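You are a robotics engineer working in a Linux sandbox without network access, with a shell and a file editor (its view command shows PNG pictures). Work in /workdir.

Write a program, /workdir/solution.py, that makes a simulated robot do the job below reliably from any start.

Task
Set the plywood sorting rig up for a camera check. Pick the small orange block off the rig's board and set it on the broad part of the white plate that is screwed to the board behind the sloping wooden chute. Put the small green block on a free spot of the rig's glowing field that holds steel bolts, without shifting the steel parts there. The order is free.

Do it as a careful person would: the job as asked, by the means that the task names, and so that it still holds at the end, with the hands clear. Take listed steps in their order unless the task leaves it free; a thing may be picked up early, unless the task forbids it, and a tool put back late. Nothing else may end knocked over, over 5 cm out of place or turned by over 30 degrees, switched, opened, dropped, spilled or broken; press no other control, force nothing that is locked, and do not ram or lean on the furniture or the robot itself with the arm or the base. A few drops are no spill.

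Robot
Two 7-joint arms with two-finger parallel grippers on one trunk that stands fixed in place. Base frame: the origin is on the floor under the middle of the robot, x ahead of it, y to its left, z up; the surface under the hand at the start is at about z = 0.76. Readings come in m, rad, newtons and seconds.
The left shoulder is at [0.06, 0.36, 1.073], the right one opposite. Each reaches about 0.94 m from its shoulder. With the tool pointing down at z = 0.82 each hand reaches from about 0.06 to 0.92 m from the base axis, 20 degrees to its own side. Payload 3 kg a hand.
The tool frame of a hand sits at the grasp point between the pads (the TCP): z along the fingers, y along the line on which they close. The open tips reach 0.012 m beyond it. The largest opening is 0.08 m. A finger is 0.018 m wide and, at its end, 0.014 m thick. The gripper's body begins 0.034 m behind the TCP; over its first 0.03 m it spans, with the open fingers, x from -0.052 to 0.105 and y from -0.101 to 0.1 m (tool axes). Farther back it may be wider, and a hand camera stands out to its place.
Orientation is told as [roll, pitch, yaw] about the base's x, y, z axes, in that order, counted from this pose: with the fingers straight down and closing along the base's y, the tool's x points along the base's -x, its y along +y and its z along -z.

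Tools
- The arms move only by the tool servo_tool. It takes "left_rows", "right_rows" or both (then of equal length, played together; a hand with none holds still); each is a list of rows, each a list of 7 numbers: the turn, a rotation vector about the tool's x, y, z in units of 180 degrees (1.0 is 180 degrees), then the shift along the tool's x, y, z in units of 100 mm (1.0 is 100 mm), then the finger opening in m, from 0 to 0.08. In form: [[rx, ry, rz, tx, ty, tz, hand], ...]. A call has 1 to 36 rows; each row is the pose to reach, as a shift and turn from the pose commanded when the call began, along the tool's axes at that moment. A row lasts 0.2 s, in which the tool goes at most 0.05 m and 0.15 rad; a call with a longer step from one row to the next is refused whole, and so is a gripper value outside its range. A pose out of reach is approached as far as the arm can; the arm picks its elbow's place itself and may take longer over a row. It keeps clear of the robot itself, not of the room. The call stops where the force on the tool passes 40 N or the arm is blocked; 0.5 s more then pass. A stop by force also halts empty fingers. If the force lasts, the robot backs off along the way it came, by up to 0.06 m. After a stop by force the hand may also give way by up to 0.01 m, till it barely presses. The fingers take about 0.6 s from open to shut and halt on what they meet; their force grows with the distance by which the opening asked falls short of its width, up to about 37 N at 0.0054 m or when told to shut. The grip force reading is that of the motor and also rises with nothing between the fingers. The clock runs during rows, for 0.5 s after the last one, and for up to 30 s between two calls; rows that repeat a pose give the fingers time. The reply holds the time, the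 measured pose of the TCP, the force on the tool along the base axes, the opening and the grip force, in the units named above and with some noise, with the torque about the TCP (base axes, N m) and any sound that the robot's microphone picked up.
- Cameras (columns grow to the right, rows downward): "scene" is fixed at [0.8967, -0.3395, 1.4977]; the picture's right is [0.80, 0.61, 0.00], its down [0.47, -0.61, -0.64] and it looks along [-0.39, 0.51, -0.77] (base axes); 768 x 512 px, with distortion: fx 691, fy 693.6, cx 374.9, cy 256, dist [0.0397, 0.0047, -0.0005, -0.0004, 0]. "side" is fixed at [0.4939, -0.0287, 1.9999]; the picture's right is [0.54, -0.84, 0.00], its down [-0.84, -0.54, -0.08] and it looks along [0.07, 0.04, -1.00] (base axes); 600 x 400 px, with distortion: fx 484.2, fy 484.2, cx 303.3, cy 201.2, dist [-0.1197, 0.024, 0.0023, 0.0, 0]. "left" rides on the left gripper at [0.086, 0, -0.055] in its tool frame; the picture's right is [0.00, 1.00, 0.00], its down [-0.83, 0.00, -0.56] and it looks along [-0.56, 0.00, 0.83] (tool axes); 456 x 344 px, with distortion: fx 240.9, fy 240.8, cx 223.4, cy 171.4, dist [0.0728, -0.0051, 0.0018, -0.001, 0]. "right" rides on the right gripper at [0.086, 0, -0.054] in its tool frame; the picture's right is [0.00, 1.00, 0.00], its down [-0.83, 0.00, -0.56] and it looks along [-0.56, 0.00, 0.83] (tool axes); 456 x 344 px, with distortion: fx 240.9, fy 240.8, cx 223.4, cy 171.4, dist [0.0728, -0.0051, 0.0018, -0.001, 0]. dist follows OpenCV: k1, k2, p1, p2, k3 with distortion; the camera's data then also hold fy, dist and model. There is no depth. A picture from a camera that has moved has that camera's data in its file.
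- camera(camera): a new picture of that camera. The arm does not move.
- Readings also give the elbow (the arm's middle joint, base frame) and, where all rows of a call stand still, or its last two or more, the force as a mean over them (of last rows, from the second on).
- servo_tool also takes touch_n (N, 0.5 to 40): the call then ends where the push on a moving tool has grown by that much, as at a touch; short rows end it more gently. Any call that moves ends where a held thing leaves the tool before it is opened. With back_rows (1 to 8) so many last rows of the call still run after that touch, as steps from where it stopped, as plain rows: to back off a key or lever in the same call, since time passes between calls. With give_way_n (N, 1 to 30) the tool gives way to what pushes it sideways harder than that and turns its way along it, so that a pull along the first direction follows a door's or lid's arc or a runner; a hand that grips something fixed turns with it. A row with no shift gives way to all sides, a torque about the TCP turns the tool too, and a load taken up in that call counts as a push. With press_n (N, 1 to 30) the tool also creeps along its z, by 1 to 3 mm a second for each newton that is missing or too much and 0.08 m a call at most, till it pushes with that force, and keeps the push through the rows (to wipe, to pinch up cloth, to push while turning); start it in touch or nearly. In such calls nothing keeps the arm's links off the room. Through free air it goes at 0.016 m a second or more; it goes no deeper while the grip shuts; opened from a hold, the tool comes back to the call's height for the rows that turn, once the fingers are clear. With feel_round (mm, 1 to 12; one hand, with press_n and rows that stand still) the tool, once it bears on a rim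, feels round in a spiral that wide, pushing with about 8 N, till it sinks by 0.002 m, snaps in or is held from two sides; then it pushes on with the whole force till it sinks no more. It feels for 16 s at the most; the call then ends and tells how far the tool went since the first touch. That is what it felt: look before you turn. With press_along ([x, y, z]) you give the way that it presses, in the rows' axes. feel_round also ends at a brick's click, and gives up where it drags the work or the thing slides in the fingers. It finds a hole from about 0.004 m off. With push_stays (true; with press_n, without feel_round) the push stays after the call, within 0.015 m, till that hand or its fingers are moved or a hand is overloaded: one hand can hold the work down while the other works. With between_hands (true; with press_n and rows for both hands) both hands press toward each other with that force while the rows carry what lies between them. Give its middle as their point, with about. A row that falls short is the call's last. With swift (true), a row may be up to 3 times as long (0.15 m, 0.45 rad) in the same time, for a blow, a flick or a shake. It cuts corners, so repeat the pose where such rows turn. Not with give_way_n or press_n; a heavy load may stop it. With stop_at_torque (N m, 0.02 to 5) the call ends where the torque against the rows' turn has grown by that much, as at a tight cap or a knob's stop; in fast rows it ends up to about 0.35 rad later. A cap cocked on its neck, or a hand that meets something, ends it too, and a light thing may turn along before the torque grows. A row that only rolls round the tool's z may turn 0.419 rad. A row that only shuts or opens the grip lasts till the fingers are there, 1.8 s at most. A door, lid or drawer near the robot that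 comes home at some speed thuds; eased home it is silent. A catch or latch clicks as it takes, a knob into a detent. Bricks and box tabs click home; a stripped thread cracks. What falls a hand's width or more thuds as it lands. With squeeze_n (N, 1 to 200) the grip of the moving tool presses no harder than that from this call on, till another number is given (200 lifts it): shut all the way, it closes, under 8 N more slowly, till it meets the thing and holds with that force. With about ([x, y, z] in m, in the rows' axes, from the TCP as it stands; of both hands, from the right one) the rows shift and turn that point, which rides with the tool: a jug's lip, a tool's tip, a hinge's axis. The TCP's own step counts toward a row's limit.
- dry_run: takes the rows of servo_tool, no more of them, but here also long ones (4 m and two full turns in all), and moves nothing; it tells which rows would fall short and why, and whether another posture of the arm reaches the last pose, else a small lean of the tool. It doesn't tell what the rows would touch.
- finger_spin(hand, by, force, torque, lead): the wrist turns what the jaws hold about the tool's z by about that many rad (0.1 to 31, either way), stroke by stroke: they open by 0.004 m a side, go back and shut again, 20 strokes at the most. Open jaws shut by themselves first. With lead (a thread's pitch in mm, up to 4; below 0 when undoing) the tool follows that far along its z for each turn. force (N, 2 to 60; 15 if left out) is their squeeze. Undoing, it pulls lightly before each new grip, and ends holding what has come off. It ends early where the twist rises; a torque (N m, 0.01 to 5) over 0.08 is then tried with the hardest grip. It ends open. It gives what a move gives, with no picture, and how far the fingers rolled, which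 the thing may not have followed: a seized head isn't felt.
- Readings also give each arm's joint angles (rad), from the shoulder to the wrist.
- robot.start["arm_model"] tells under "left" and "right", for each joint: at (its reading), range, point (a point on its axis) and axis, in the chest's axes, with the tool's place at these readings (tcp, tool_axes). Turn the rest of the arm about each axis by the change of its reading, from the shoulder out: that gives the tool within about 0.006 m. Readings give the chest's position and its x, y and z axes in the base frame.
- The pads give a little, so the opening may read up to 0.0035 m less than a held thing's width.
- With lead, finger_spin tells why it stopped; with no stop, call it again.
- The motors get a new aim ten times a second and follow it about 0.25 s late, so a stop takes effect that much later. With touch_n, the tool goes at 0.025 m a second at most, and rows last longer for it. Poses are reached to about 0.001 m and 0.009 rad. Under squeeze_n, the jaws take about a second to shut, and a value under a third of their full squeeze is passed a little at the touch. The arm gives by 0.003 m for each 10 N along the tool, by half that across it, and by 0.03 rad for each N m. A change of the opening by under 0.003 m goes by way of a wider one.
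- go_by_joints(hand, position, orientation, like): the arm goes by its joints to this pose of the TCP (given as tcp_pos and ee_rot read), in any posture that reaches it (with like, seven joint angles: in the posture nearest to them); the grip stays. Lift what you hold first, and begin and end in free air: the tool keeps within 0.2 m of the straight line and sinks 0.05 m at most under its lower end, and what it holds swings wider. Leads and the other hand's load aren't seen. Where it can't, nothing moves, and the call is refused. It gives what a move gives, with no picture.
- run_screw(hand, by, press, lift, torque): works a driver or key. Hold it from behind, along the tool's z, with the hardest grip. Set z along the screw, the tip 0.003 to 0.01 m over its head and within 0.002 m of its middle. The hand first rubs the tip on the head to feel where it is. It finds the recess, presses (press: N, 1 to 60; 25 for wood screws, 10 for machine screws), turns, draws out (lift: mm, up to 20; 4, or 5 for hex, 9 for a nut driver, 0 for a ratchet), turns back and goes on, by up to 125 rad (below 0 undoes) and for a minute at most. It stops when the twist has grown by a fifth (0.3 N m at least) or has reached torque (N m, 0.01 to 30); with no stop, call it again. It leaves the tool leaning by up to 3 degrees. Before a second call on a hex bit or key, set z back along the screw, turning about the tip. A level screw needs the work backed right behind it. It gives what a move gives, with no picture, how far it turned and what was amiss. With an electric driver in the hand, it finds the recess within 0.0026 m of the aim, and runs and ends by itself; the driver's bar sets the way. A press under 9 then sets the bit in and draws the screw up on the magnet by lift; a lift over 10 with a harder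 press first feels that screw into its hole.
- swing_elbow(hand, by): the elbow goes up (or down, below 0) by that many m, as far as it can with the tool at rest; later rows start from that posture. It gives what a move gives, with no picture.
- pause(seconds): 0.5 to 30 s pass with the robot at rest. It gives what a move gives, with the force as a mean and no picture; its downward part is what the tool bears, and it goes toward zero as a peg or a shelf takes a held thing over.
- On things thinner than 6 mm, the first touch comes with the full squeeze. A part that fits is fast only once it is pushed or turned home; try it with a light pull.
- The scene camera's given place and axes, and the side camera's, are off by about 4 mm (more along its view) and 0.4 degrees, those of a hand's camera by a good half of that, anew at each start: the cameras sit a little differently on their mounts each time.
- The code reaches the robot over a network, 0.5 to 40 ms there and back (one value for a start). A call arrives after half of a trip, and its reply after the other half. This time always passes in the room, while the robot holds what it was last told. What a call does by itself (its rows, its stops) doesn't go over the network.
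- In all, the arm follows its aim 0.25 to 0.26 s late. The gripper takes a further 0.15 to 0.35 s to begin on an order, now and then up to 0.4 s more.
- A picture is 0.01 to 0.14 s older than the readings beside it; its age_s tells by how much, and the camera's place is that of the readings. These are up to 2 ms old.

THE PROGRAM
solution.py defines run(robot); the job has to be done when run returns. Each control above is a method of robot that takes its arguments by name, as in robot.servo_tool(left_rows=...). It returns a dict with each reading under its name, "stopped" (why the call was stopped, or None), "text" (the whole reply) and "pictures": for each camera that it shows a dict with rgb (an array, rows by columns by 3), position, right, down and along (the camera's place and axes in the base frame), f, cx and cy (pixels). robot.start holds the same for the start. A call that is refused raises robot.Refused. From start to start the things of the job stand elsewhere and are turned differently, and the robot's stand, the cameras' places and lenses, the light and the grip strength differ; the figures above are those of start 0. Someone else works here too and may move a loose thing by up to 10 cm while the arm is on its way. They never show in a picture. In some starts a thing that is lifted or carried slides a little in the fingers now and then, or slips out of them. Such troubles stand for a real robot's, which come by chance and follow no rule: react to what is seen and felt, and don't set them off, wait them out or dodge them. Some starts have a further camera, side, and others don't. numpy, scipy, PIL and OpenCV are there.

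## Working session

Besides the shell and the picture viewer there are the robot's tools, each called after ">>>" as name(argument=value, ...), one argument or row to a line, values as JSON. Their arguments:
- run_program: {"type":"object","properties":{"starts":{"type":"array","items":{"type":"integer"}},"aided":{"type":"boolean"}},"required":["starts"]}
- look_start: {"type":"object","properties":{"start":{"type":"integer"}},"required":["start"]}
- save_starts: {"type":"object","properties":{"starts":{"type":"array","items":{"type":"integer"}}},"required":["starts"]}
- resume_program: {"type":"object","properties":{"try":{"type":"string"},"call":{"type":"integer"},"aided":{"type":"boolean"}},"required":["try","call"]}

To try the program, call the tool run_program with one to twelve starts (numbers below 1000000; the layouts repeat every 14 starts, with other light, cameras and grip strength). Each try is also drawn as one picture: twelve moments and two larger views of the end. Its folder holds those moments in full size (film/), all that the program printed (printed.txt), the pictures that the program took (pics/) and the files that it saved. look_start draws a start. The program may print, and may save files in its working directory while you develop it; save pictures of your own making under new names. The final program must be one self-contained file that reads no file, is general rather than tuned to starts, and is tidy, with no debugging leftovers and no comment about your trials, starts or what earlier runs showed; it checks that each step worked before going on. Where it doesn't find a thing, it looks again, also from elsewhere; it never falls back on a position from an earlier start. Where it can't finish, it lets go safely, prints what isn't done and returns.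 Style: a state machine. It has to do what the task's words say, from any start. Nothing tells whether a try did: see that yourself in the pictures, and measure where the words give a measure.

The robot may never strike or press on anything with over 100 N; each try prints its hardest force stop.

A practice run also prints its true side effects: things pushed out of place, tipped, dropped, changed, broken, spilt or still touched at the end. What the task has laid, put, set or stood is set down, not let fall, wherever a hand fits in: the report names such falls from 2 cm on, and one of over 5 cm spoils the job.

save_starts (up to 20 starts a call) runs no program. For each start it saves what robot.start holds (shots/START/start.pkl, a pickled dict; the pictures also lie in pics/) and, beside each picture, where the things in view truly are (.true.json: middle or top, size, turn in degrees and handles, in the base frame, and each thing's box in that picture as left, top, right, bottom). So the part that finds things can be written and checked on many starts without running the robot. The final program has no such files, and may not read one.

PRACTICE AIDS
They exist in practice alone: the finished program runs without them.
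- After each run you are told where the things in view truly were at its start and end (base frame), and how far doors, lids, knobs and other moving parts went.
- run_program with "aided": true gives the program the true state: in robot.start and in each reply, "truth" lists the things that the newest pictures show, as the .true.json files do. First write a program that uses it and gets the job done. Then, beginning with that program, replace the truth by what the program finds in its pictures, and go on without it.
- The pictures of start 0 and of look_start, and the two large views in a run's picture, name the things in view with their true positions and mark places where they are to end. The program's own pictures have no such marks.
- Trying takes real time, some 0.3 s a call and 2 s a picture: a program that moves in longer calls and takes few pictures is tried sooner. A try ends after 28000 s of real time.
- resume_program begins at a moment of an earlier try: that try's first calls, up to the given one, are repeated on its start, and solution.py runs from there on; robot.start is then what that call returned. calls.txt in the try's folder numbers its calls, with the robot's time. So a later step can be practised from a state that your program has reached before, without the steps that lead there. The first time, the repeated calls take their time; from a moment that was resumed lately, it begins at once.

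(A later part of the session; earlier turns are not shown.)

```bash
cd /workdir && wc -l dev/core.py && sed -n 1,420p dev/core.py
```

```text
1259 dev/core.py
"""Set the plywood sorting rig up for a camera check.

The orange block goes onto the broad part of the white plate, the green block onto a free spot of
the glowing field that holds the steel parts. The plate lies at the edge of the arms' reach and a
lamp hangs over the field, so the hands work leaning outward, with their cameras on top.

A hand's pose is [x, y, z, heading, lean]: the TCP in the base frame, the compass direction in
which the fingers lean, and their angle from the vertical.
"""
import itertools
from dataclasses import dataclass, field

import cv2
import numpy as np
from scipy.optimize import least_squares
from scipy.spatial import KDTree
from scipy.spatial.transform import Rotation

# ---------------------------------------------------------------------------------------------
# Shapes. The rig's axes start in the middle of the near field, on the top of the board;
# x runs toward the far field, y toward the tower.
# ---------------------------------------------------------------------------------------------

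TABLE_Z = 0.76
BOARD_HEIGHT = 0.06
PLATE_HEIGHT = 0.007
CLUTTER_HEIGHT = 0.028
PART_HEIGHT = 0.012
BIN_SIZE = (0.104, 0.074, 0.028)
BIN_WALL = 0.004
BLOCK_WIDTH = 0.022
ORANGE_SIZES = ((0.022, 0.022, 0.027), (0.027, 0.022, 0.022))   # upright, lying
GREEN_SIZES = ((0.022, 0.022, 0.022),)

# Rectangles are (x from, x to, y from, y to).
WORK_AREA = (-0.45, 0.21, -0.48, 0.22)
TOWER_SIDE = (0.03, 0.25, 0.055, 0.25)
BOARD = (-0.080, 0.210, -0.272, 0.088)
TRAY = (-0.056, 0.195, -0.072, 0.069)
CHUTE = (-0.080, -0.014, -0.163, -0.074)
PLATE = (0.015, 0.111, -0.224, -0.082)
PLATE_WINDOWS = ((0.057, 0.070, -0.132, -0.108), (0.038, 0.087, -0.216, -0.160))
PLATE_SEAT = (0.055, 0.108, -0.156, -0.086)
PLATE_SPOTS = ((0.086, -0.124), (0.083, -0.132), (0.078, -0.138), (0.070, -0.142))
OPEN_SPOTS = {"board": ((-0.035, -0.225), (-0.050, -0.235), (-0.020, -0.240)),
              "table": ((-0.24, -0.24), (-0.25, -0.16), (-0.19, -0.30), (-0.26, -0.08))}
FIELDS = (((-0.0415, -0.052), (0.039, -0.052), (0.043, 0.0515), (-0.0415, 0.0515)),
          ((0.058, -0.052), (0.165, -0.052), (0.165, 0.0515), (0.060, 0.0515)))

# Solid parts of the rig: a rectangle, then z from and z to.
RIG_SOLIDS = (
    (*BOARD, -BOARD_HEIGHT, 0.0),
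    (*PLATE, 0.0, PLATE_HEIGHT),
    (0.055, 0.195, -0.245, -0.183, 0.0, 0.022),    # wire loom
    (-0.056, -0.045, -0.072, 0.069, 0.0, 0.016),   # tray rims and divider
    (-0.056, 0.195, -0.072, -0.056, 0.0, 0.016),
    (-0.056, 0.195, 0.055, 0.069, 0.0, 0.016),
    (0.170, 0.195, -0.072, 0.069, 0.0, 0.018),
    (0.043, 0.058, -0.056, 0.055, 0.0, 0.005),
    (0.133, 0.158, -0.082, -0.068, 0.0, 0.035),    # stop beside the far field
    (-0.040, -0.014, -0.163, -0.074, 0.0, 0.035),  # prop under the chute
    (0.054, 0.250, 0.066, 0.110, -BOARD_HEIGHT, 0.36),  # tower
    (0.085, 0.240, 0.035, 0.090, 0.0, 0.20),       # electronics
    (0.095, 0.160, 0.000, 0.090, 0.14, 0.26),      # flat cable, lower and upper half
    (0.050, 0.130, 0.000, 0.090, 0.24, 0.34),
    (0.040, 0.080, -0.048, 0.090, 0.31, 0.36),     # beam with the rig's camera
    (-0.048, 0.080, -0.054, -0.004, 0.32, 0.375),  # boom with the lamp
)
CHUTE_RAMP = ((-0.078, 0.011), (-0.019, 0.065))    # (x, z) of both ends of its top side
CHUTE_THICKNESS = 0.012

# For each colour: thresholds that part it from its surroundings, the least tint of its clearest
# part, and the tint and least step at its outline.
LOOKS = {"orange": ((0.62, 0.53, 0.44, 0.35), 0.45, "warm", 0.1),
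         "green": ((0.17, 0.1, 0.03, -0.08, -0.17), 0.03, "green", 0.07),
         "red": ((0.3, 0.2), 0.2, "red", 0.12)}

# The arm: shoulder to wrist when stretched, and the wrist's place beside and behind the TCP.
ARM_LENGTH = 0.719
WRIST_BESIDE = 0.088
WRIST_BEHIND = 0.207
WRIST_RADIUS = 0.06
TOOL_DOWN = np.diag([-1.0, 1.0, -1.0])
SIDE = {"left": 1, "right": -1}

APPROACH_OPENINGS = (0.046, 0.040, 0.034)
ALIKE_GRASPS = (0.01, 0.01, 0.01, 0.25, 0.5)
RELEASE_OPENING = 0.029
HOVER = 0.06
LIFT = 0.03
LEANS = np.radians([16, 20, 25, 30, 35, 40])
MAKESHIFT_LEANS = np.radians(np.arange(-16, 41, 4))
LEAST_GRIP_DEPTH = 0.008
HARMLESS_FALL = 0.04
DETOUR_COST = 2.5
TRAVEL_SPEED = 0.18
CARRY_SPEED = 0.13
NEAR_SPEED = 0.07
MAX_TRIES = 14
MAX_ROWS = 36
MAX_TURN = 2.8
ROW_TIME = 0.2


def rot_z(angle):
    c, s = np.cos(angle), np.sin(angle)
    return np.array([[c, -s, 0.0], [s, c, 0.0], [0.0, 0.0, 1.0]])


def wrap(angle, period):
    return (angle + period / 2) % period - period / 2


def corners(rect):
    x0, x1, y0, y1 = rect
    return np.array([(x0, y0), (x1, y0), (x1, y1), (x0, y1)])


def inside(rect, point, margin=0.0):
    x0, x1, y0, y1 = rect
    x, y = point[..., 0], point[..., 1]
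    return (x >= x0 - margin) & (x <= x1 + margin) & (y >= y0 - margin) & (y <= y1 + margin)


def field_rect(outline):
    (x0, y0), (x1, _), (_, y1), _ = outline
    return x0, x1, y0, y1


def at_height(points, z):
    points = np.asarray(points, float)
    return np.concatenate([points, np.full(points.shape[:-1] + (1,), z)], axis=-1)


def grid(*axes):
    return np.array(list(itertools.product(*axes)), float)


@dataclass
class Frame:
    """An upright frame in the base frame."""
    origin: np.ndarray
    yaw: float

    def to_base(self, points):
        return np.asarray(points, float) @ rot_z(self.yaw).T + self.origin

    def to_local(self, points):
        return (np.asarray(points, float) - self.origin) @ rot_z(self.yaw)


@dataclass
class Box:
    centre: np.ndarray
    axes: np.ndarray
    size: np.ndarray

    @property
    def yaw(self):
        return np.arctan2(self.axes[1, 0], self.axes[0, 0])

    @property
    def foot(self):
        return self.centre[2] - self.size[2] / 2

    def corners(self):
        return (grid(*[(-0.5, 0.5)] * 3) * self.size) @ self.axes.T + self.centre

    def distance(self, points):
        """Signed distance of points from the surface."""
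        beyond = np.abs((points - self.centre) @ self.axes) - self.size / 2
        return np.linalg.norm(np.maximum(beyond, 0), axis=-1) + np.minimum(beyond.max(axis=-1), 0)


def solid(frame, limits):
    low, high = np.reshape(limits, (3, 2)).T
    return Box(frame.to_base((low + high) / 2), rot_z(frame.yaw), high - low)


# ---------------------------------------------------------------------------------------------
# Seeing
# ---------------------------------------------------------------------------------------------

class View:
    """A picture with its camera, and maps of the tints that tell the things apart."""

    def __init__(self, picture):
        self.origin = np.array(picture["position"], float)
        self.axes = np.array([picture[name] for name in ("right", "down", "along")], float)
        self.focal = np.array([picture["f"], picture.get("fy", picture["f"])], float)
        self.centre = np.array([picture["cx"], picture["cy"]], float)
        self.dist = np.array(picture.get("dist", np.zeros(5)), float)
        self.rgb = cv2.GaussianBlur(np.asarray(picture["rgb"], np.float32), (0, 0), 0.7)
        self.limit = np.array(self.rgb.shape[1::-1]) - 1
        self.covered = np.zeros(self.rgb.shape[:2], bool)
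        r, g, b = cv2.split(self.rgb)

        def over(first, second):
            return (first - second) / (first + second + 8)

        peak = max(float(np.percentile(g, 99.7)), 170.0)
        self.tints = {
            "orange": np.minimum(over(g, b), 2 * over(r, g)),
            "green": over(g, np.maximum(r, b)) - 0.35 * np.clip((r - 110) / 140, 0, 1),
            "red": over(r, g) - over(g, b) / 2,
            "warm": over(r, b),
            "white": -over(r, b),
            "glow": np.where(over(r, b) > 0.02, np.clip((g / peak - 0.6) / 0.3, 0, 1), 0),
        }

    def project(self, points):
        local = (np.asarray(points, float) - self.origin) @ self.axes.T
        plane = np.clip(local[..., :2] / np.maximum(local[..., 2:], 1e-3), -1.3, 1.3)
        x, y = plane[..., 0], plane[..., 1]
        k1, k2, p1, p2, k3 = self.dist
        r2 = x * x + y * y
        gain = 1 + r2 * (k1 + r2 * (k2 + r2 * k3))
        bent = np.stack([x * gain + 2 * p1 * x * y + p2 * (r2 + 2 * x * x),
                         y * gain + p1 * (r2 + 2 * y * y) + 2 * p2 * x * y], axis=-1)
        return bent * self.focal + self.centre

    def shows(self, pixels):
        return np.all((pixels >= 0) & (pixels <= self.limit), axis=-1)

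    def point_at(self, pixel, z):
        """Where the ray through a pixel meets the level z."""
        bent = ((np.asarray(pixel, float) - self.centre) / self.focal).reshape(1, 1, 2)
        ray = np.append(cv2.undistortPoints(bent, np.eye(3), self.dist).ravel(), 1) @ self.axes
        return self.origin + ray * (z - self.origin[2]) / min(ray[2], -1e-3)

    def area(self, points):
        """Pixels that a convex thing would cover if it were all in sight."""
        return max(cv2.contourArea(cv2.convexHull(self.project(points).astype(np.float32))), 1)

    def silhouette(self, points, grown=0):
        mask = np.zeros(self.rgb.shape[:2], np.uint8)
        hull = cv2.convexHull(np.round(self.project(points) * 16).astype(np.int32))
        cv2.fillConvexPoly(mask, hull, 1, shift=4)
        if grown:
            cv2.polylines(mask, [hull], True, 1, 2 * grown, shift=4)
        return mask.astype(bool)


def sample(image, pixels):
    """Values of an image at a two-dimensional array of pixels."""
    return cv2.remap(image.astype(np.float32), pixels.astype(np.float32), None, cv2.INTER_LINEAR)


def outline_samples(view, shapes):
    """Points along the outlines of convex shapes, as weights of their stacked corners."""
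    pixels = view.project(np.vstack(shapes))
    weights, normals, owners, first = [], [], [], 0
    for owner, shape in enumerate(shapes):
        own = pixels[first:first + len(shape)]
        loop = first + cv2.convexHull(own.astype(np.float32), returnPoints=False).ravel()
        for a, b in zip(loop, np.roll(loop, -1)):
            edge = pixels[b] - pixels[a]
            length = np.linalg.norm(edge)
            count = int(np.clip(length / 3, 1, 24))
            normal = np.array([edge[1], -edge[0]]) / max(length, 1e-6)
            normal *= np.sign(normal @ (pixels[a] - own.mean(axis=0)))
            for part in (np.arange(count) + 0.5) / count:
                row = np.zeros(len(pixels))
                row[a], row[b] = 1 - part, part
                weights.append(row)
                normals.append(normal)
                owners.append(owner)
        first += len(shape)
    return np.array(weights), np.array(normals), np.array(owners)


def snap(view, tint, shapes_of, guess, step, reaches, hidden, signs=None):
    """Fit the outlines of shapes_of(values) to edges where a tint falls by at least step.

    A sign of -1 marks a shape that is a hole. Returns the fitted values and the share of the
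    outline in sight that then lies on such an edge.
    """
    values, share = np.array(guess, float), 0.0
    for reach in reaches:
        shapes = shapes_of(values)
        weights, normals, owners = outline_samples(view, shapes)
        pixels = view.project(weights @ np.vstack(shapes))
        offsets = np.arange(-reach - 1.5, reach + 1.51, 0.25)
        lines = pixels[:, None] + offsets[:, None] * normals[:, None]
        profile = sample(view.tints[tint], lines)
        if signs is not None:
            profile *= np.array(signs)[owners, None]
        fall = profile[:, :-12] - profile[:, 12:]
        crest = np.maximum(fall - 0.8 * fall.max(axis=1, keepdims=True), 0) + 1e-9
        edge = crest @ offsets[6:-6] / crest.sum(axis=1)
        visible = (view.shows(lines) & (sample(hidden, lines) == 0)).all(axis=1)
        found = visible & (fall.max(axis=1) > step)
        if found.sum() < 8:
            return values, 0.0
        edges = (pixels + edge[:, None] * normals)[found]

        def misfit(trial):
            moved = view.project(weights[found] @ np.vstack(shapes_of(trial)))
            return np.sum((moved - edges) * normals[found], axis=1)

        fit = least_squares(misfit, values, loss="cauchy", f_scale=max(reach / 4, 0.6),
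                            x_scale="jac", max_nfev=8)
        values = fit.x
        share = np.sum(np.abs(fit.fun) < 1.3) / max(visible.sum(), len(visible) / 2)
    return values, share


def mount_error(view, arm):
    """How far a hand's camera sits from its stated place, in the tool's axes.

    It is read from where the dark pads and the light metal of the hand's own fingers show.
    """
    y, z = grid(np.arange(0.0012, 0.0128, 0.001), np.arange(-0.0086, 0.0094, 0.001)).T
    metal = y > 0.0087 + np.minimum(z + 0.0051, 0)
    pattern = (metal - metal.mean()) / metal.std() / len(metal)
    faces = [np.column_stack([0 * y + 0.0098, side * (arm.opening / 2 + y), z]) for side in (-1, 1)]
    light, best = np.log(view.rgb.mean(axis=-1) + 5), np.zeros(3)
    for step, count in ((0.001, 8), (0.00025, 4)):
        shifts = best + grid(*[np.arange(-count, count + 1) * step] * 3)
        seen = [sample(light, view.project((face - shifts[:, None]) @ arm.axes.T + arm.position))
                for face in faces]
        match = np.mean([each @ pattern / (each.std(axis=1) + 0.02) for each in seen], axis=0)
        best = shifts[match.argmax()]
    return best if match.max() > 0.7 else np.zeros(3)


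def spot_rig(views):
    """A rough frame of the rig from the glow of its two fields, or None."""
    cell, level = 0.004, TABLE_Z + BOARD_HEIGHT
    xs, ys = np.arange(0.2, 1.3, cell), np.arange(-0.7, 0.7, cell)
    plane = at_height(np.stack(np.meshgrid(xs, ys, indexing="ij"), axis=-1), level)
    glow = sum(sample(view.tints["glow"], view.project(plane)) for view in views)
    half, best = 48, (0.35, None)
    for yaw in np.radians(np.arange(-60, 61, 3)):
        lit = np.zeros((2 * half + 1,) * 2, np.float32)
        for outline in FIELDS:
            cells = (at_height(outline, 0) @ rot_z(yaw).T)[:, 1::-1] / cell + half
            cv2.fillConvexPoly(lit, np.round(cells).astype(np.int32), 1)
        pattern = 2.5 * lit - 1.5 * cv2.dilate(lit, np.ones((9, 9), np.uint8))
        match = cv2.matchTemplate(glow, pattern / lit.sum(), cv2.TM_CCORR)
        i, j = np.unravel_index(match.argmax(), match.shape)
        if match[i, j] > best[0]:
            best = match[i, j], Frame(plane[i + half, j + half], yaw)
    return best[1]


def fit_flat_part(view, frame, tint, outlines, level, step, signs=None):
    """The frame in which flat outlines at a level match the picture, or None."""
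    def frame_of(values):
        return Frame(np.append(values[:2], frame.origin[2]), values[2])

    def shapes_of(values):
        return [frame_of(values).to_base(at_height(outline, level)) for outline in outlines]

    values, share = snap(view, tint, shapes_of, [*frame.origin[:2], frame.yaw], step,
                         (16, 10, 5, 3), view.covered, signs)
    return frame_of(values) if share > 0.45 else None


def fit_rig(view, rig):
    return fit_flat_part(view, rig, "glow", FIELDS, 0.0, 0.4)


def fit_plate(view, rig):
    outlines = [corners(rect) for rect in (PLATE, *PLATE_WINDOWS)]
    plate = fit_flat_part(view, rig, "white", outlines, PLATE_HEIGHT, 0.06, (1, -1, -1))
    seat = at_height(PLATE_SPOTS[0], 0)
    if plate is None or np.linalg.norm(plate.to_base(seat) - rig.to_base(seat)) > 0.02:
        return None
    return plate


def floor_under(rig, point):
    """Height of the surface on which a thing at this place rests."""
    local = rig.to_local(point)
    if inside(PLATE, local) and not inside(PLATE_WINDOWS[1], local, -0.008):
        return rig.origin[2] + PLATE_HEIGHT
    return rig.origin[2] - (0.0 if inside(BOARD, local) else BOARD_HEIGHT)


def blobs(view, tint, ignored):
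    """Patches of a tint at several thresholds, each as its mask and its middle."""
    thresholds, core = LOOKS[tint][:2]
    for threshold in thresholds:
        mask = ((view.tints[tint] > threshold) & ~ignored).astype(np.uint8)
        mask = cv2.morphologyEx(mask, cv2.MORPH_OPEN, np.ones((3, 3), np.uint8))
        outlines, _ = cv2.findContours(mask, cv2.RETR_CCOMP, cv2.CHAIN_APPROX_SIMPLE)
        for outline in outlines:
            if cv2.contourArea(outline, oriented=True) > -30:
                continue
            patch = cv2.drawContours(np.zeros_like(mask), [outline], 0, 1, cv2.FILLED) > 0
            if np.percentile(view.tints[tint][patch], 80) > core:
                moments = cv2.moments(outline)
                yield patch, np.array([moments["m10"], moments["m01"]]) / moments["m00"]


def overlap(first, second):
    return np.sum(first & second) / max(np.sum(first | second), 1)


def fit_box(view, tint, mask, hidden, centre, size):
    """Fit a box that rests on a level to a patch. Returns how well it fits, and the box."""
    def box_of(values):
        return Box(np.append(values[:2], centre[2]), rot_z(values[2]), np.array(size))

    def agreement(values):
        return overlap(mask, view.silhouette(box_of(values).corners()) & ~hidden)

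    period = np.pi / 2 if size[0] == size[1] else np.pi
    guess = max(([*centre[:2], yaw] for yaw in np.arange(0, period, np.pi / 16)), key=agreement)
    for stride in size[0] * np.array([0.16, 0.16, 0.08, 0.04]):
        steps = grid((0, -stride, stride), (0, -stride, stride), [0])
        guess = max([*(guess + steps), *(guess + grid([0], [0], (-0.15, 0.15)))], key=agreement)
    edge_tint, step = LOOKS[tint][2:]
    values, share = snap(view, edge_tint, lambda values: [box_of(values).corners()], guess, step,
                         (max(np.sqrt(mask.sum()) / 8, 3), 3, 3), hidden)
    box = box_of(values)
    in_sight = np.sum(view.silhouette(box.corners()) & ~hidden) / view.area(box.corners())
    return (share + agreement(values)) / 2 * min(in_sight / 0.75, 1), box
```

```bash
cd /workdir && sed -n 420,860p dev/core.py
```

```text
def find_box(view, rig, tint, sizes, allowed, ignored):
    """The best fitting box of a tint whose middle is allowed, or None. The first size is likeliest."""
    board = solid(rig, (*BOARD, -0.01, 0.0)).corners()
    edges = np.vstack([np.linspace(a, b, 8) for a, b in itertools.combinations(board, 2)])
    behind_board = ignored | view.silhouette(edges, grown=1)
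    best = (0.6, None)
    for mask, middle in blobs(view, tint, ignored):
        for size, level in itertools.product(sizes, (PLATE_HEIGHT, 0.0, -BOARD_HEIGHT)):
            floor = rig.origin[2] + level
            centre = view.point_at(middle, floor + size[2] / 2)
            if abs(floor_under(rig, centre) - floor) > 0.001 or not allowed(centre):
                continue
            hidden = behind_board if level < 0 else ignored
            expected = view.area(Box(centre, np.eye(3), np.array(size)).corners())
            if 0.4 * expected < np.sum(mask & ~hidden) < 1.6 * expected:
                score, box = fit_box(view, tint, mask & ~hidden, hidden, centre, size)
                score -= 0.08 * (size != sizes[0])
                if score > best[0] and allowed(box.centre):
                    best = score, box
    return best[1]


def field_marks(view, rig, outline):
    """Points of a glowing field, in the rig's axes, at which something lies; None if out of view."""
    x0, x1, y0, y1 = field_rect(outline)
    cells = at_height(np.stack(np.meshgrid(np.arange(x0 + 0.003, x1 - 0.003, 0.001),
                                           np.arange(y0 + 0.003, y1 - 0.003, 0.001)), axis=-1), 0)
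    pixels = view.project(rig.to_base(cells))
    shown = view.shows(pixels) & (sample(view.covered, pixels) == 0)
    if shown.mean() < 0.6:
        return None
    colours = sample(view.rgb, pixels)
    unlike = np.abs(colours - np.median(colours[shown], axis=0)).max(axis=-1) > 28
    marks = cv2.morphologyEx((unlike & shown).astype(np.uint8), cv2.MORPH_CLOSE,
                             np.ones((3, 3), np.uint8))
    marks = cv2.morphologyEx(marks, cv2.MORPH_OPEN, np.ones((3, 3), np.uint8))
    return cells[marks > 0]


# ---------------------------------------------------------------------------------------------
# Room for the hand
# ---------------------------------------------------------------------------------------------

def tool_axes(poses):
    """The tool's x, y and z as columns, for one pose or many."""
    heading, lean = poses[..., 3], poses[..., 4]
    ch, sh, cl, sl = np.cos(heading), np.sin(heading), np.cos(lean), np.sin(lean)
    return np.stack([np.stack([ch * cl, sh * cl, sl], axis=-1),
                     np.stack([sh, -ch, 0 * sh], axis=-1),
                     np.stack([ch * sl, sh * sl, -cl], axis=-1)], axis=-1)


def tool_to_base(poses, points):
    return poses[:, None, :3] + np.einsum("nij,mj->nmi", tool_axes(poses), points)


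def raised(pose, height):
    return pose + np.array([0, 0, height, 0, 0])


def hand_spheres():
    """The hand behind its fingers, as rows of x, y, z and radius in the tool's axes."""
    across = np.linspace(-0.092, 0.092, 15)
    return np.vstack([
        grid((-0.011, 0.011), across, [-0.042], [0.008]),
        grid((-0.016, 0.016), across, [-0.066], [0.010]),
        grid((-0.018, 0.018), across[::2], [-0.090], [0.012]),
        grid([-0.050], (-0.014, 0, 0.014), (-0.045, -0.063, -0.081), [0.003]),   # sensor box
        grid([0.097], [0], [-0.068], [0.025]),                                   # camera
        grid([0.055], [0], [-0.080], [0.015]),
        grid((-0.014, 0.014), (-0.045, -0.070), [-0.120], [0.024]),              # wrist
        grid([0], [0], np.linspace(-0.125, -0.255, 6), [0.048]),
    ])


def finger_points(opening):
    rows = []
    for z, thickness in ((0.012, 0.014), (0.0, 0.015), (-0.012, 0.018), (-0.026, 0.025)):
        ys = opening / 2 + np.array([0, 0.5, 1]) * thickness
        rows.append(grid((-0.009, 0, 0.009), [*ys, *-ys], [z]))
    return np.vstack(rows)


HAND_SPHERES = hand_spheres()


class Room:
    """The solid things around the hands."""

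    def __init__(self, rig, bins, others, marks):
        self.rig, self.bins = rig, bins
        self.parts = KDTree(rig.to_base(np.vstack(
            [at_height(marks[:, :2], z) for z in np.linspace(0, PART_HEIGHT, 4)])))
        self.table = rig.origin[2] - BOARD_HEIGHT
        self.boxes = [solid(rig, limits) for limits in RIG_SOLIDS] + [self.chute()] + others
        for box in bins:
            frame, (x, y, z) = Frame(box.centre, box.yaw), box.size / 2
            self.boxes += [solid(frame, (*rect, -z, z)) for rect in (
                (-x, x, -y, BIN_WALL - y), (-x, x, y - BIN_WALL, y),
                (-x, BIN_WALL - x, -y, y), (x - BIN_WALL, x, -y, y))]

    def chute(self):
        (x0, z0), (x1, z1) = CHUTE_RAMP
        axes = Rotation.from_euler("y", -np.arctan2(z1 - z0, x1 - x0)).as_matrix()
        top = np.array([x0 + x1, CHUTE[2] + CHUTE[3], z0 + z1]) / 2
        size = np.array([np.hypot(x1 - x0, z1 - z0), CHUTE[3] - CHUTE[2], CHUTE_THICKNESS])
        centre = self.rig.to_base(top - axes[:, 2] * CHUTE_THICKNESS / 2)
        return Box(centre, rot_z(self.rig.yaw) @ axes, size)

    def distance(self, points):
        nearest = points[..., 2] - self.table
        for box in self.boxes:
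            nearest = np.minimum(nearest, box.distance(points))
        return nearest

    def hand_gap(self, poses):
        """Free space around the hand's body; it also stays above low things on the table."""
        centres = tool_to_base(poses, HAND_SPHERES[:, :3])
        gaps = np.minimum(self.distance(centres), centres[..., 2] - self.table - CLUTTER_HEIGHT)
        return (gaps - HAND_SPHERES[:, 3]).min(axis=1)

    def gap(self, poses, points):
        """Free space around points that ride with the tool."""
        return self.distance(tool_to_base(poses, points)).min(axis=1)

    def side_gap(self, poses, points, floor):
        """Free space beside points that are meant to come close to the floor under them."""
        places = tool_to_base(poses, points)
        gaps = [box.distance(places) for box in self.boxes
                if box.corners()[:, 2].max() > floor + 0.002]
        gaps.append(self.parts.query(places, distance_upper_bound=0.02)[0])
        return np.min(gaps, axis=(0, 2))

    def over_things(self, points):
        """Which points are above a bin or the chute."""
        over = inside(CHUTE, self.rig.to_local(points), 0.015)
        for box in self.bins:
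            x, y, _ = box.size / 2
            over |= inside((-x, x, -y, y), Frame(box.centre, box.yaw).to_local(points), 0.025)
        return over


def wrist_places(shoulder, poses):
    along = tool_axes(poses)[..., 2]
    on_axis = poses[..., :3] - WRIST_BEHIND * along
    inward = shoulder - on_axis
    beside = inward - np.sum(inward * along, axis=-1, keepdims=True) * along
    return on_axis + WRIST_BESIDE * beside / np.linalg.norm(beside, axis=-1, keepdims=True)


def stretch_left(shoulder, poses):
    """How much farther the arm could stretch at these poses."""
    return ARM_LENGTH - np.linalg.norm(wrist_places(shoulder, poses) - shoulder, axis=-1)


def shortfall(value, wanted):
    return np.maximum(1 - value / wanted, 0) ** 2


def posture_cost(room, arm, poses, rise):
    """How awkward it is to work at these poses and rise from them; infinite where it can't be done."""
    stretch = stretch_left(arm.shoulder, poses)
    turn = arm.side * (poses[:, 3] - arm.bearing(poses))
    usable = (stretch > 0.004) & (turn > -0.4) & (turn < 2.9)
    body = np.zeros(len(poses))
    if usable.any():
        near = poses[usable]
        body[usable] = np.min([room.hand_gap(near), room.hand_gap(raised(near, rise)),
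                               room.distance(wrist_places(arm.shoulder, near)) - WRIST_RADIUS], axis=0)
    cost = 3 * shortfall(stretch, 0.03) + 4 * shortfall(body, 0.02) + 0.4 * turn ** 2
    return np.where(body > 0.005, cost, np.inf)


def finger_cost(room, poses, opening, floor):
    """How tight it is beside the fingers at these poses; infinite where they don't fit."""
    gap = room.side_gap(poses, finger_points(opening), floor)
    return np.where(gap > 0.002, 3 * shortfall(gap, 0.01), np.inf)


def pose_around(centre, floor, heading, lean):
    """The pose at which the pads enclose a block that stands there, tips just off the floor."""
    height = 0.012 * np.cos(lean) + 0.009 * abs(np.sin(lean)) + 0.003
    back = 0.003 * np.sin(lean)
    return np.array([centre[0] - back * np.cos(heading), centre[1] - back * np.sin(heading),
                     floor + height, heading, lean])


def spaced(path, spacing):
    """Poses along a path, about this far apart; a radian counts as 0.25 m."""
    steps = np.diff(path, axis=0)
    lengths = np.maximum(np.linalg.norm(steps[:, :3], axis=1),
                         0.25 * np.linalg.norm(steps[:, 3:], axis=1))
    poses = [path[:1]]
    for start, step, length in zip(path, steps, lengths):
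        count = max(int(np.ceil(length / spacing)), 1)
        poses.append(start + np.outer(np.arange(1, count + 1) / count, step))
    return np.vstack(poses)


def plan_route(room, start, goal, riders, carrying):
    """A clear path between two poses, or None. A load goes low and around other things."""
    def gaps(poses):
        return np.minimum(room.hand_gap(poses), room.gap(poses, riders))

    at_ends = gaps(np.array([start, goal])).min()
    margin = np.clip(at_ends - 0.001, 0.005, 0.018)
    tracks = [np.array([start, goal])]
    for depth in (-0.13, -0.19, -0.24):
        bends = np.array([start, goal])
        local = room.rig.to_local(bends[:, :3])
        local[:, 0] = np.minimum(local[:, 0], depth)
        bends[:, :3] = room.rig.to_base(local)
        tracks.append(np.array([start, *bends, goal]))
    best = (np.inf, None)
    for track in tracks:
        poses = spaced(track, 0.015)
        way = np.append(0, np.cumsum(np.linalg.norm(np.diff(poses[:, :2], axis=0), axis=1)))
        cost = way[-1] * (1 + 4 * carrying * room.over_things(poses[:, :3]).mean())
        if cost >= best[0]:
            continue
        if carrying:
            poses[1:-1, 2] = min(start[2], goal[2])
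        tight = np.ones(len(poses), bool)
        for _ in range(25):
            tight[tight] = gaps(poses[tight]) < margin
            if not tight.any():
                break
            poses[tight, 2] += 0.006
        poses[:, 2] = np.max(poses[:, 2] - np.abs(way[:, None] - way), axis=1)
        path = np.vstack([start, poses, goal])
        cost += np.abs(np.diff(path[:, 2])).sum()
        if (cost < best[0] and gaps(spaced(poses, 0.015)).min() > margin - 0.004
                and gaps(spaced(path, 0.015)).min() > min(margin, at_ends) - 0.004):
            best = cost, path
    return best[1]


# ---------------------------------------------------------------------------------------------
# Moving
# ---------------------------------------------------------------------------------------------

class Setback(Exception):
    """A step did not work; the job goes on from a safe pose."""


class Arm:
    def __init__(self, robot, name):
        self.robot, self.name, self.side = robot, name, SIDE[name]
        self.reading = robot.start
        chest = np.array(self.reading["chest axes"]).T
        self.shoulder = (np.array(self.reading["chest position"])
                         + chest @ self.reading["arm_model"][name]["point"][0])
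        self.home = np.array([0.45, 0.40 * self.side, 1.04, 0.0, 0.2])
        self.grip = 0.08
        self.camera_shift = mount_error(View(robot.start["pictures"][name]), self)

    @property
    def position(self):
        return np.array(self.reading[self.name + "_tcp_pos"], float)

    @property
    def axes(self):
        return Rotation.from_euler("xyz", self.reading[self.name + "_ee_rot"]).as_matrix() @ TOOL_DOWN

    @property
    def opening(self):
        return self.reading[self.name + "_opening"]

    @property
    def pose(self):
        _, across, along = self.axes.T
        heading = self.unwrap(np.arctan2(across[0], -across[1]))
        lean = np.arctan2(along[0] * np.cos(heading) + along[1] * np.sin(heading), -along[2])
        return np.array([*self.position, heading, lean])

    def unwrap(self, heading):
        """The turn of a heading that lies within the wrist's range."""
        return wrap(heading - self.side, 2 * np.pi) + self.side

    def bearing(self, points):
        return np.arctan2(points[..., 1] - self.shoulder[1], points[..., 0] - self.shoulder[0])

    def rows(self, poses):
        turns = Rotation.from_matrix(self.axes.T @ tool_axes(poses)).as_rotvec() / np.pi
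        shifts = (poses[:, :3] - self.position) @ self.axes * 10
        rows = np.column_stack([turns, shifts, np.full(len(poses), self.grip)])
        return {self.name + "_rows": rows.tolist()}

    def reaches(self, poses):
        try:
            reply = self.robot.dry_run(**self.rows(np.array(poses)))
        except self.robot.Refused:
            return False
        return "fall short" not in reply["text"]

    def send(self, poses, **options):
        self.reading = self.robot.servo_tool(**self.rows(poses), **options)
        return self.reading["stopped"]

    def follow(self, path, speed, **options):
        """Go along a path, easing in and out. Returns why the arm stopped early, or None."""
        path = np.vstack([self.pose, path])
        steps = np.diff(path, axis=0)
        times = np.maximum(np.linalg.norm(steps[:, :3], axis=1) / speed,
                           np.linalg.norm(steps[:, 3:], axis=1) / 0.62) + 1e-6
        times = np.append(0, np.cumsum(times)) / ROW_TIME
        count = int(np.ceil(times[-1])) + 2
        pace = np.minimum(np.minimum(np.arange(count), np.arange(count)[::-1]) + 1, 3)
        ticks = np.cumsum(pace) / pace.sum() * times[-1]
        poses = np.column_stack([np.interp(ticks, times, column) for column in path.T])
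        calls = max(count / MAX_ROWS, np.ptp(path[:, 3]) / MAX_TURN)
        for part in np.array_split(poses, int(np.ceil(calls))):
            stopped = self.send(part, **options)
            if stopped:
                return stopped
        return None

    def move(self, path, speed):
        """Go along a path and make sure that the hand arrived."""
        path = np.atleast_2d(path)
        stopped = self.follow(path, speed)
        if stopped:
            raise Setback(f"the {self.name} arm stopped: {stopped}")
        error = self.pose - path[-1]
        if np.linalg.norm(error[:3]) > 0.008 or np.abs(error[3:]).max() > 0.06:
            raise Setback(f"the {self.name} arm fell short of its aim")

    def set_fingers(self, opening):
        self.grip = opening
        self.send(np.array([self.pose] * 3))

    def holds(self):
        return self.grip == 0 and self.opening > BLOCK_WIDTH - 0.006


# ---------------------------------------------------------------------------------------------
# The job
# ---------------------------------------------------------------------------------------------

@dataclass
class Block:
    tint: str
    sizes: tuple
    hand: str
    site: str
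    stopover: str             # where it is regrasped if it can't go to its site at once
    box: Box = None
    released: bool = False    # it last left the fingers on a surface or just above one
    on_site: bool = False     # it was last seen on its site
    placed: bool = False      # it needs no more handling
    tries: float = 0
    failed_grasps: list = field(default_factory=list)


@dataclass
class Plan:
    arm: Arm
    grasp: np.ndarray
    opening: float
    rise: float               # how much shallower than usual the grasp is
    place: np.ndarray
    site: str
    cost: float


class Job:
    """The state machine: each state is a method that returns the next one."""

    def __init__(self, robot):
        self.robot = robot
        self.arms = {name: Arm(robot, name) for name in SIDE}
        self.fixed_cameras = [name for name in robot.start["pictures"] if name not in SIDE]
        self.blocks = [
            Block("orange", ORANGE_SIZES, "right", "plate", "board"),
            Block("green", GREEN_SIZES, "left", "field", "table")]
        self.arm = self.arms["left"]
        self.rig = self.plate = self.field = self.block = self.plan = None
        self.marks = np.zeros((0, 3))
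        self.bins = {}
        self.reviewed = False

    def run(self):
        state = self.survey
        while state:
            try:
                state = state()
            except (Setback, self.robot.Refused) as setback:
                print(f"{state.__name__}: {setback}")
                state = self.recover if self.block else self.finish

    # ----- states -----

    def survey(self):
        """Find the rig, the field with the steel parts and the loose things."""
        views = [self.view_of(name, self.robot.start["pictures"][name])
                 for name in (*self.fixed_cameras, *self.arms)]
        for arm in self.arms.values():
            back = arm.pose
            back[0], back[2] = min(back[0], 0.5), max(back[2], 1.0)
            arm.move([back, arm.home], TRAVEL_SPEED)
        self.rig = spot_rig(views) or self.spot_rig_again()
        self.measure_rig()
        for view in views:
            self.note_bins(view)
        for view, block in itertools.product(reversed(views), self.blocks):
            block.box = block.box or self.find(view, block)
        return self.choose

    def choose(self):
        """Take up a block that isn't in its place yet."""
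        open_blocks = [b for b in self.blocks if not b.placed and b.tries < MAX_TRIES]
        if not open_blocks:
            return self.finish if self.reviewed else self.review
        self.block = open_blocks[0]
        self.block.tries += 1
        return self.inspect if self.block.box else self.search

    def search(self):
        """Look for the block with the fixed cameras, then with the hands from several places."""
        for view in self.overviews():
            self.block.box = self.find(view, self.block)
            if self.block.box:
                return self.inspect
        self.block.tries += 3
        raise Setback(f"the {self.block.tint} block is not to be seen")

    def inspect(self):
        """Measure the block from close by, and see whether it stands on its site."""
        near = self.block.box.centre
        for name in sorted(SIDE, key=lambda name: name != self.block.hand):
            view = self.look_at(self.arms[name], near)
            if view:
                self.sight(view)
                self.block.on_site = self.at_goal(view, self.block)
                self.block.placed = self.block.on_site and self.block.released
                return self.choose if self.block.placed else self.decide
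        self.block.box = None
        raise Setback(f"no hand can look at the {self.block.tint} block")
```

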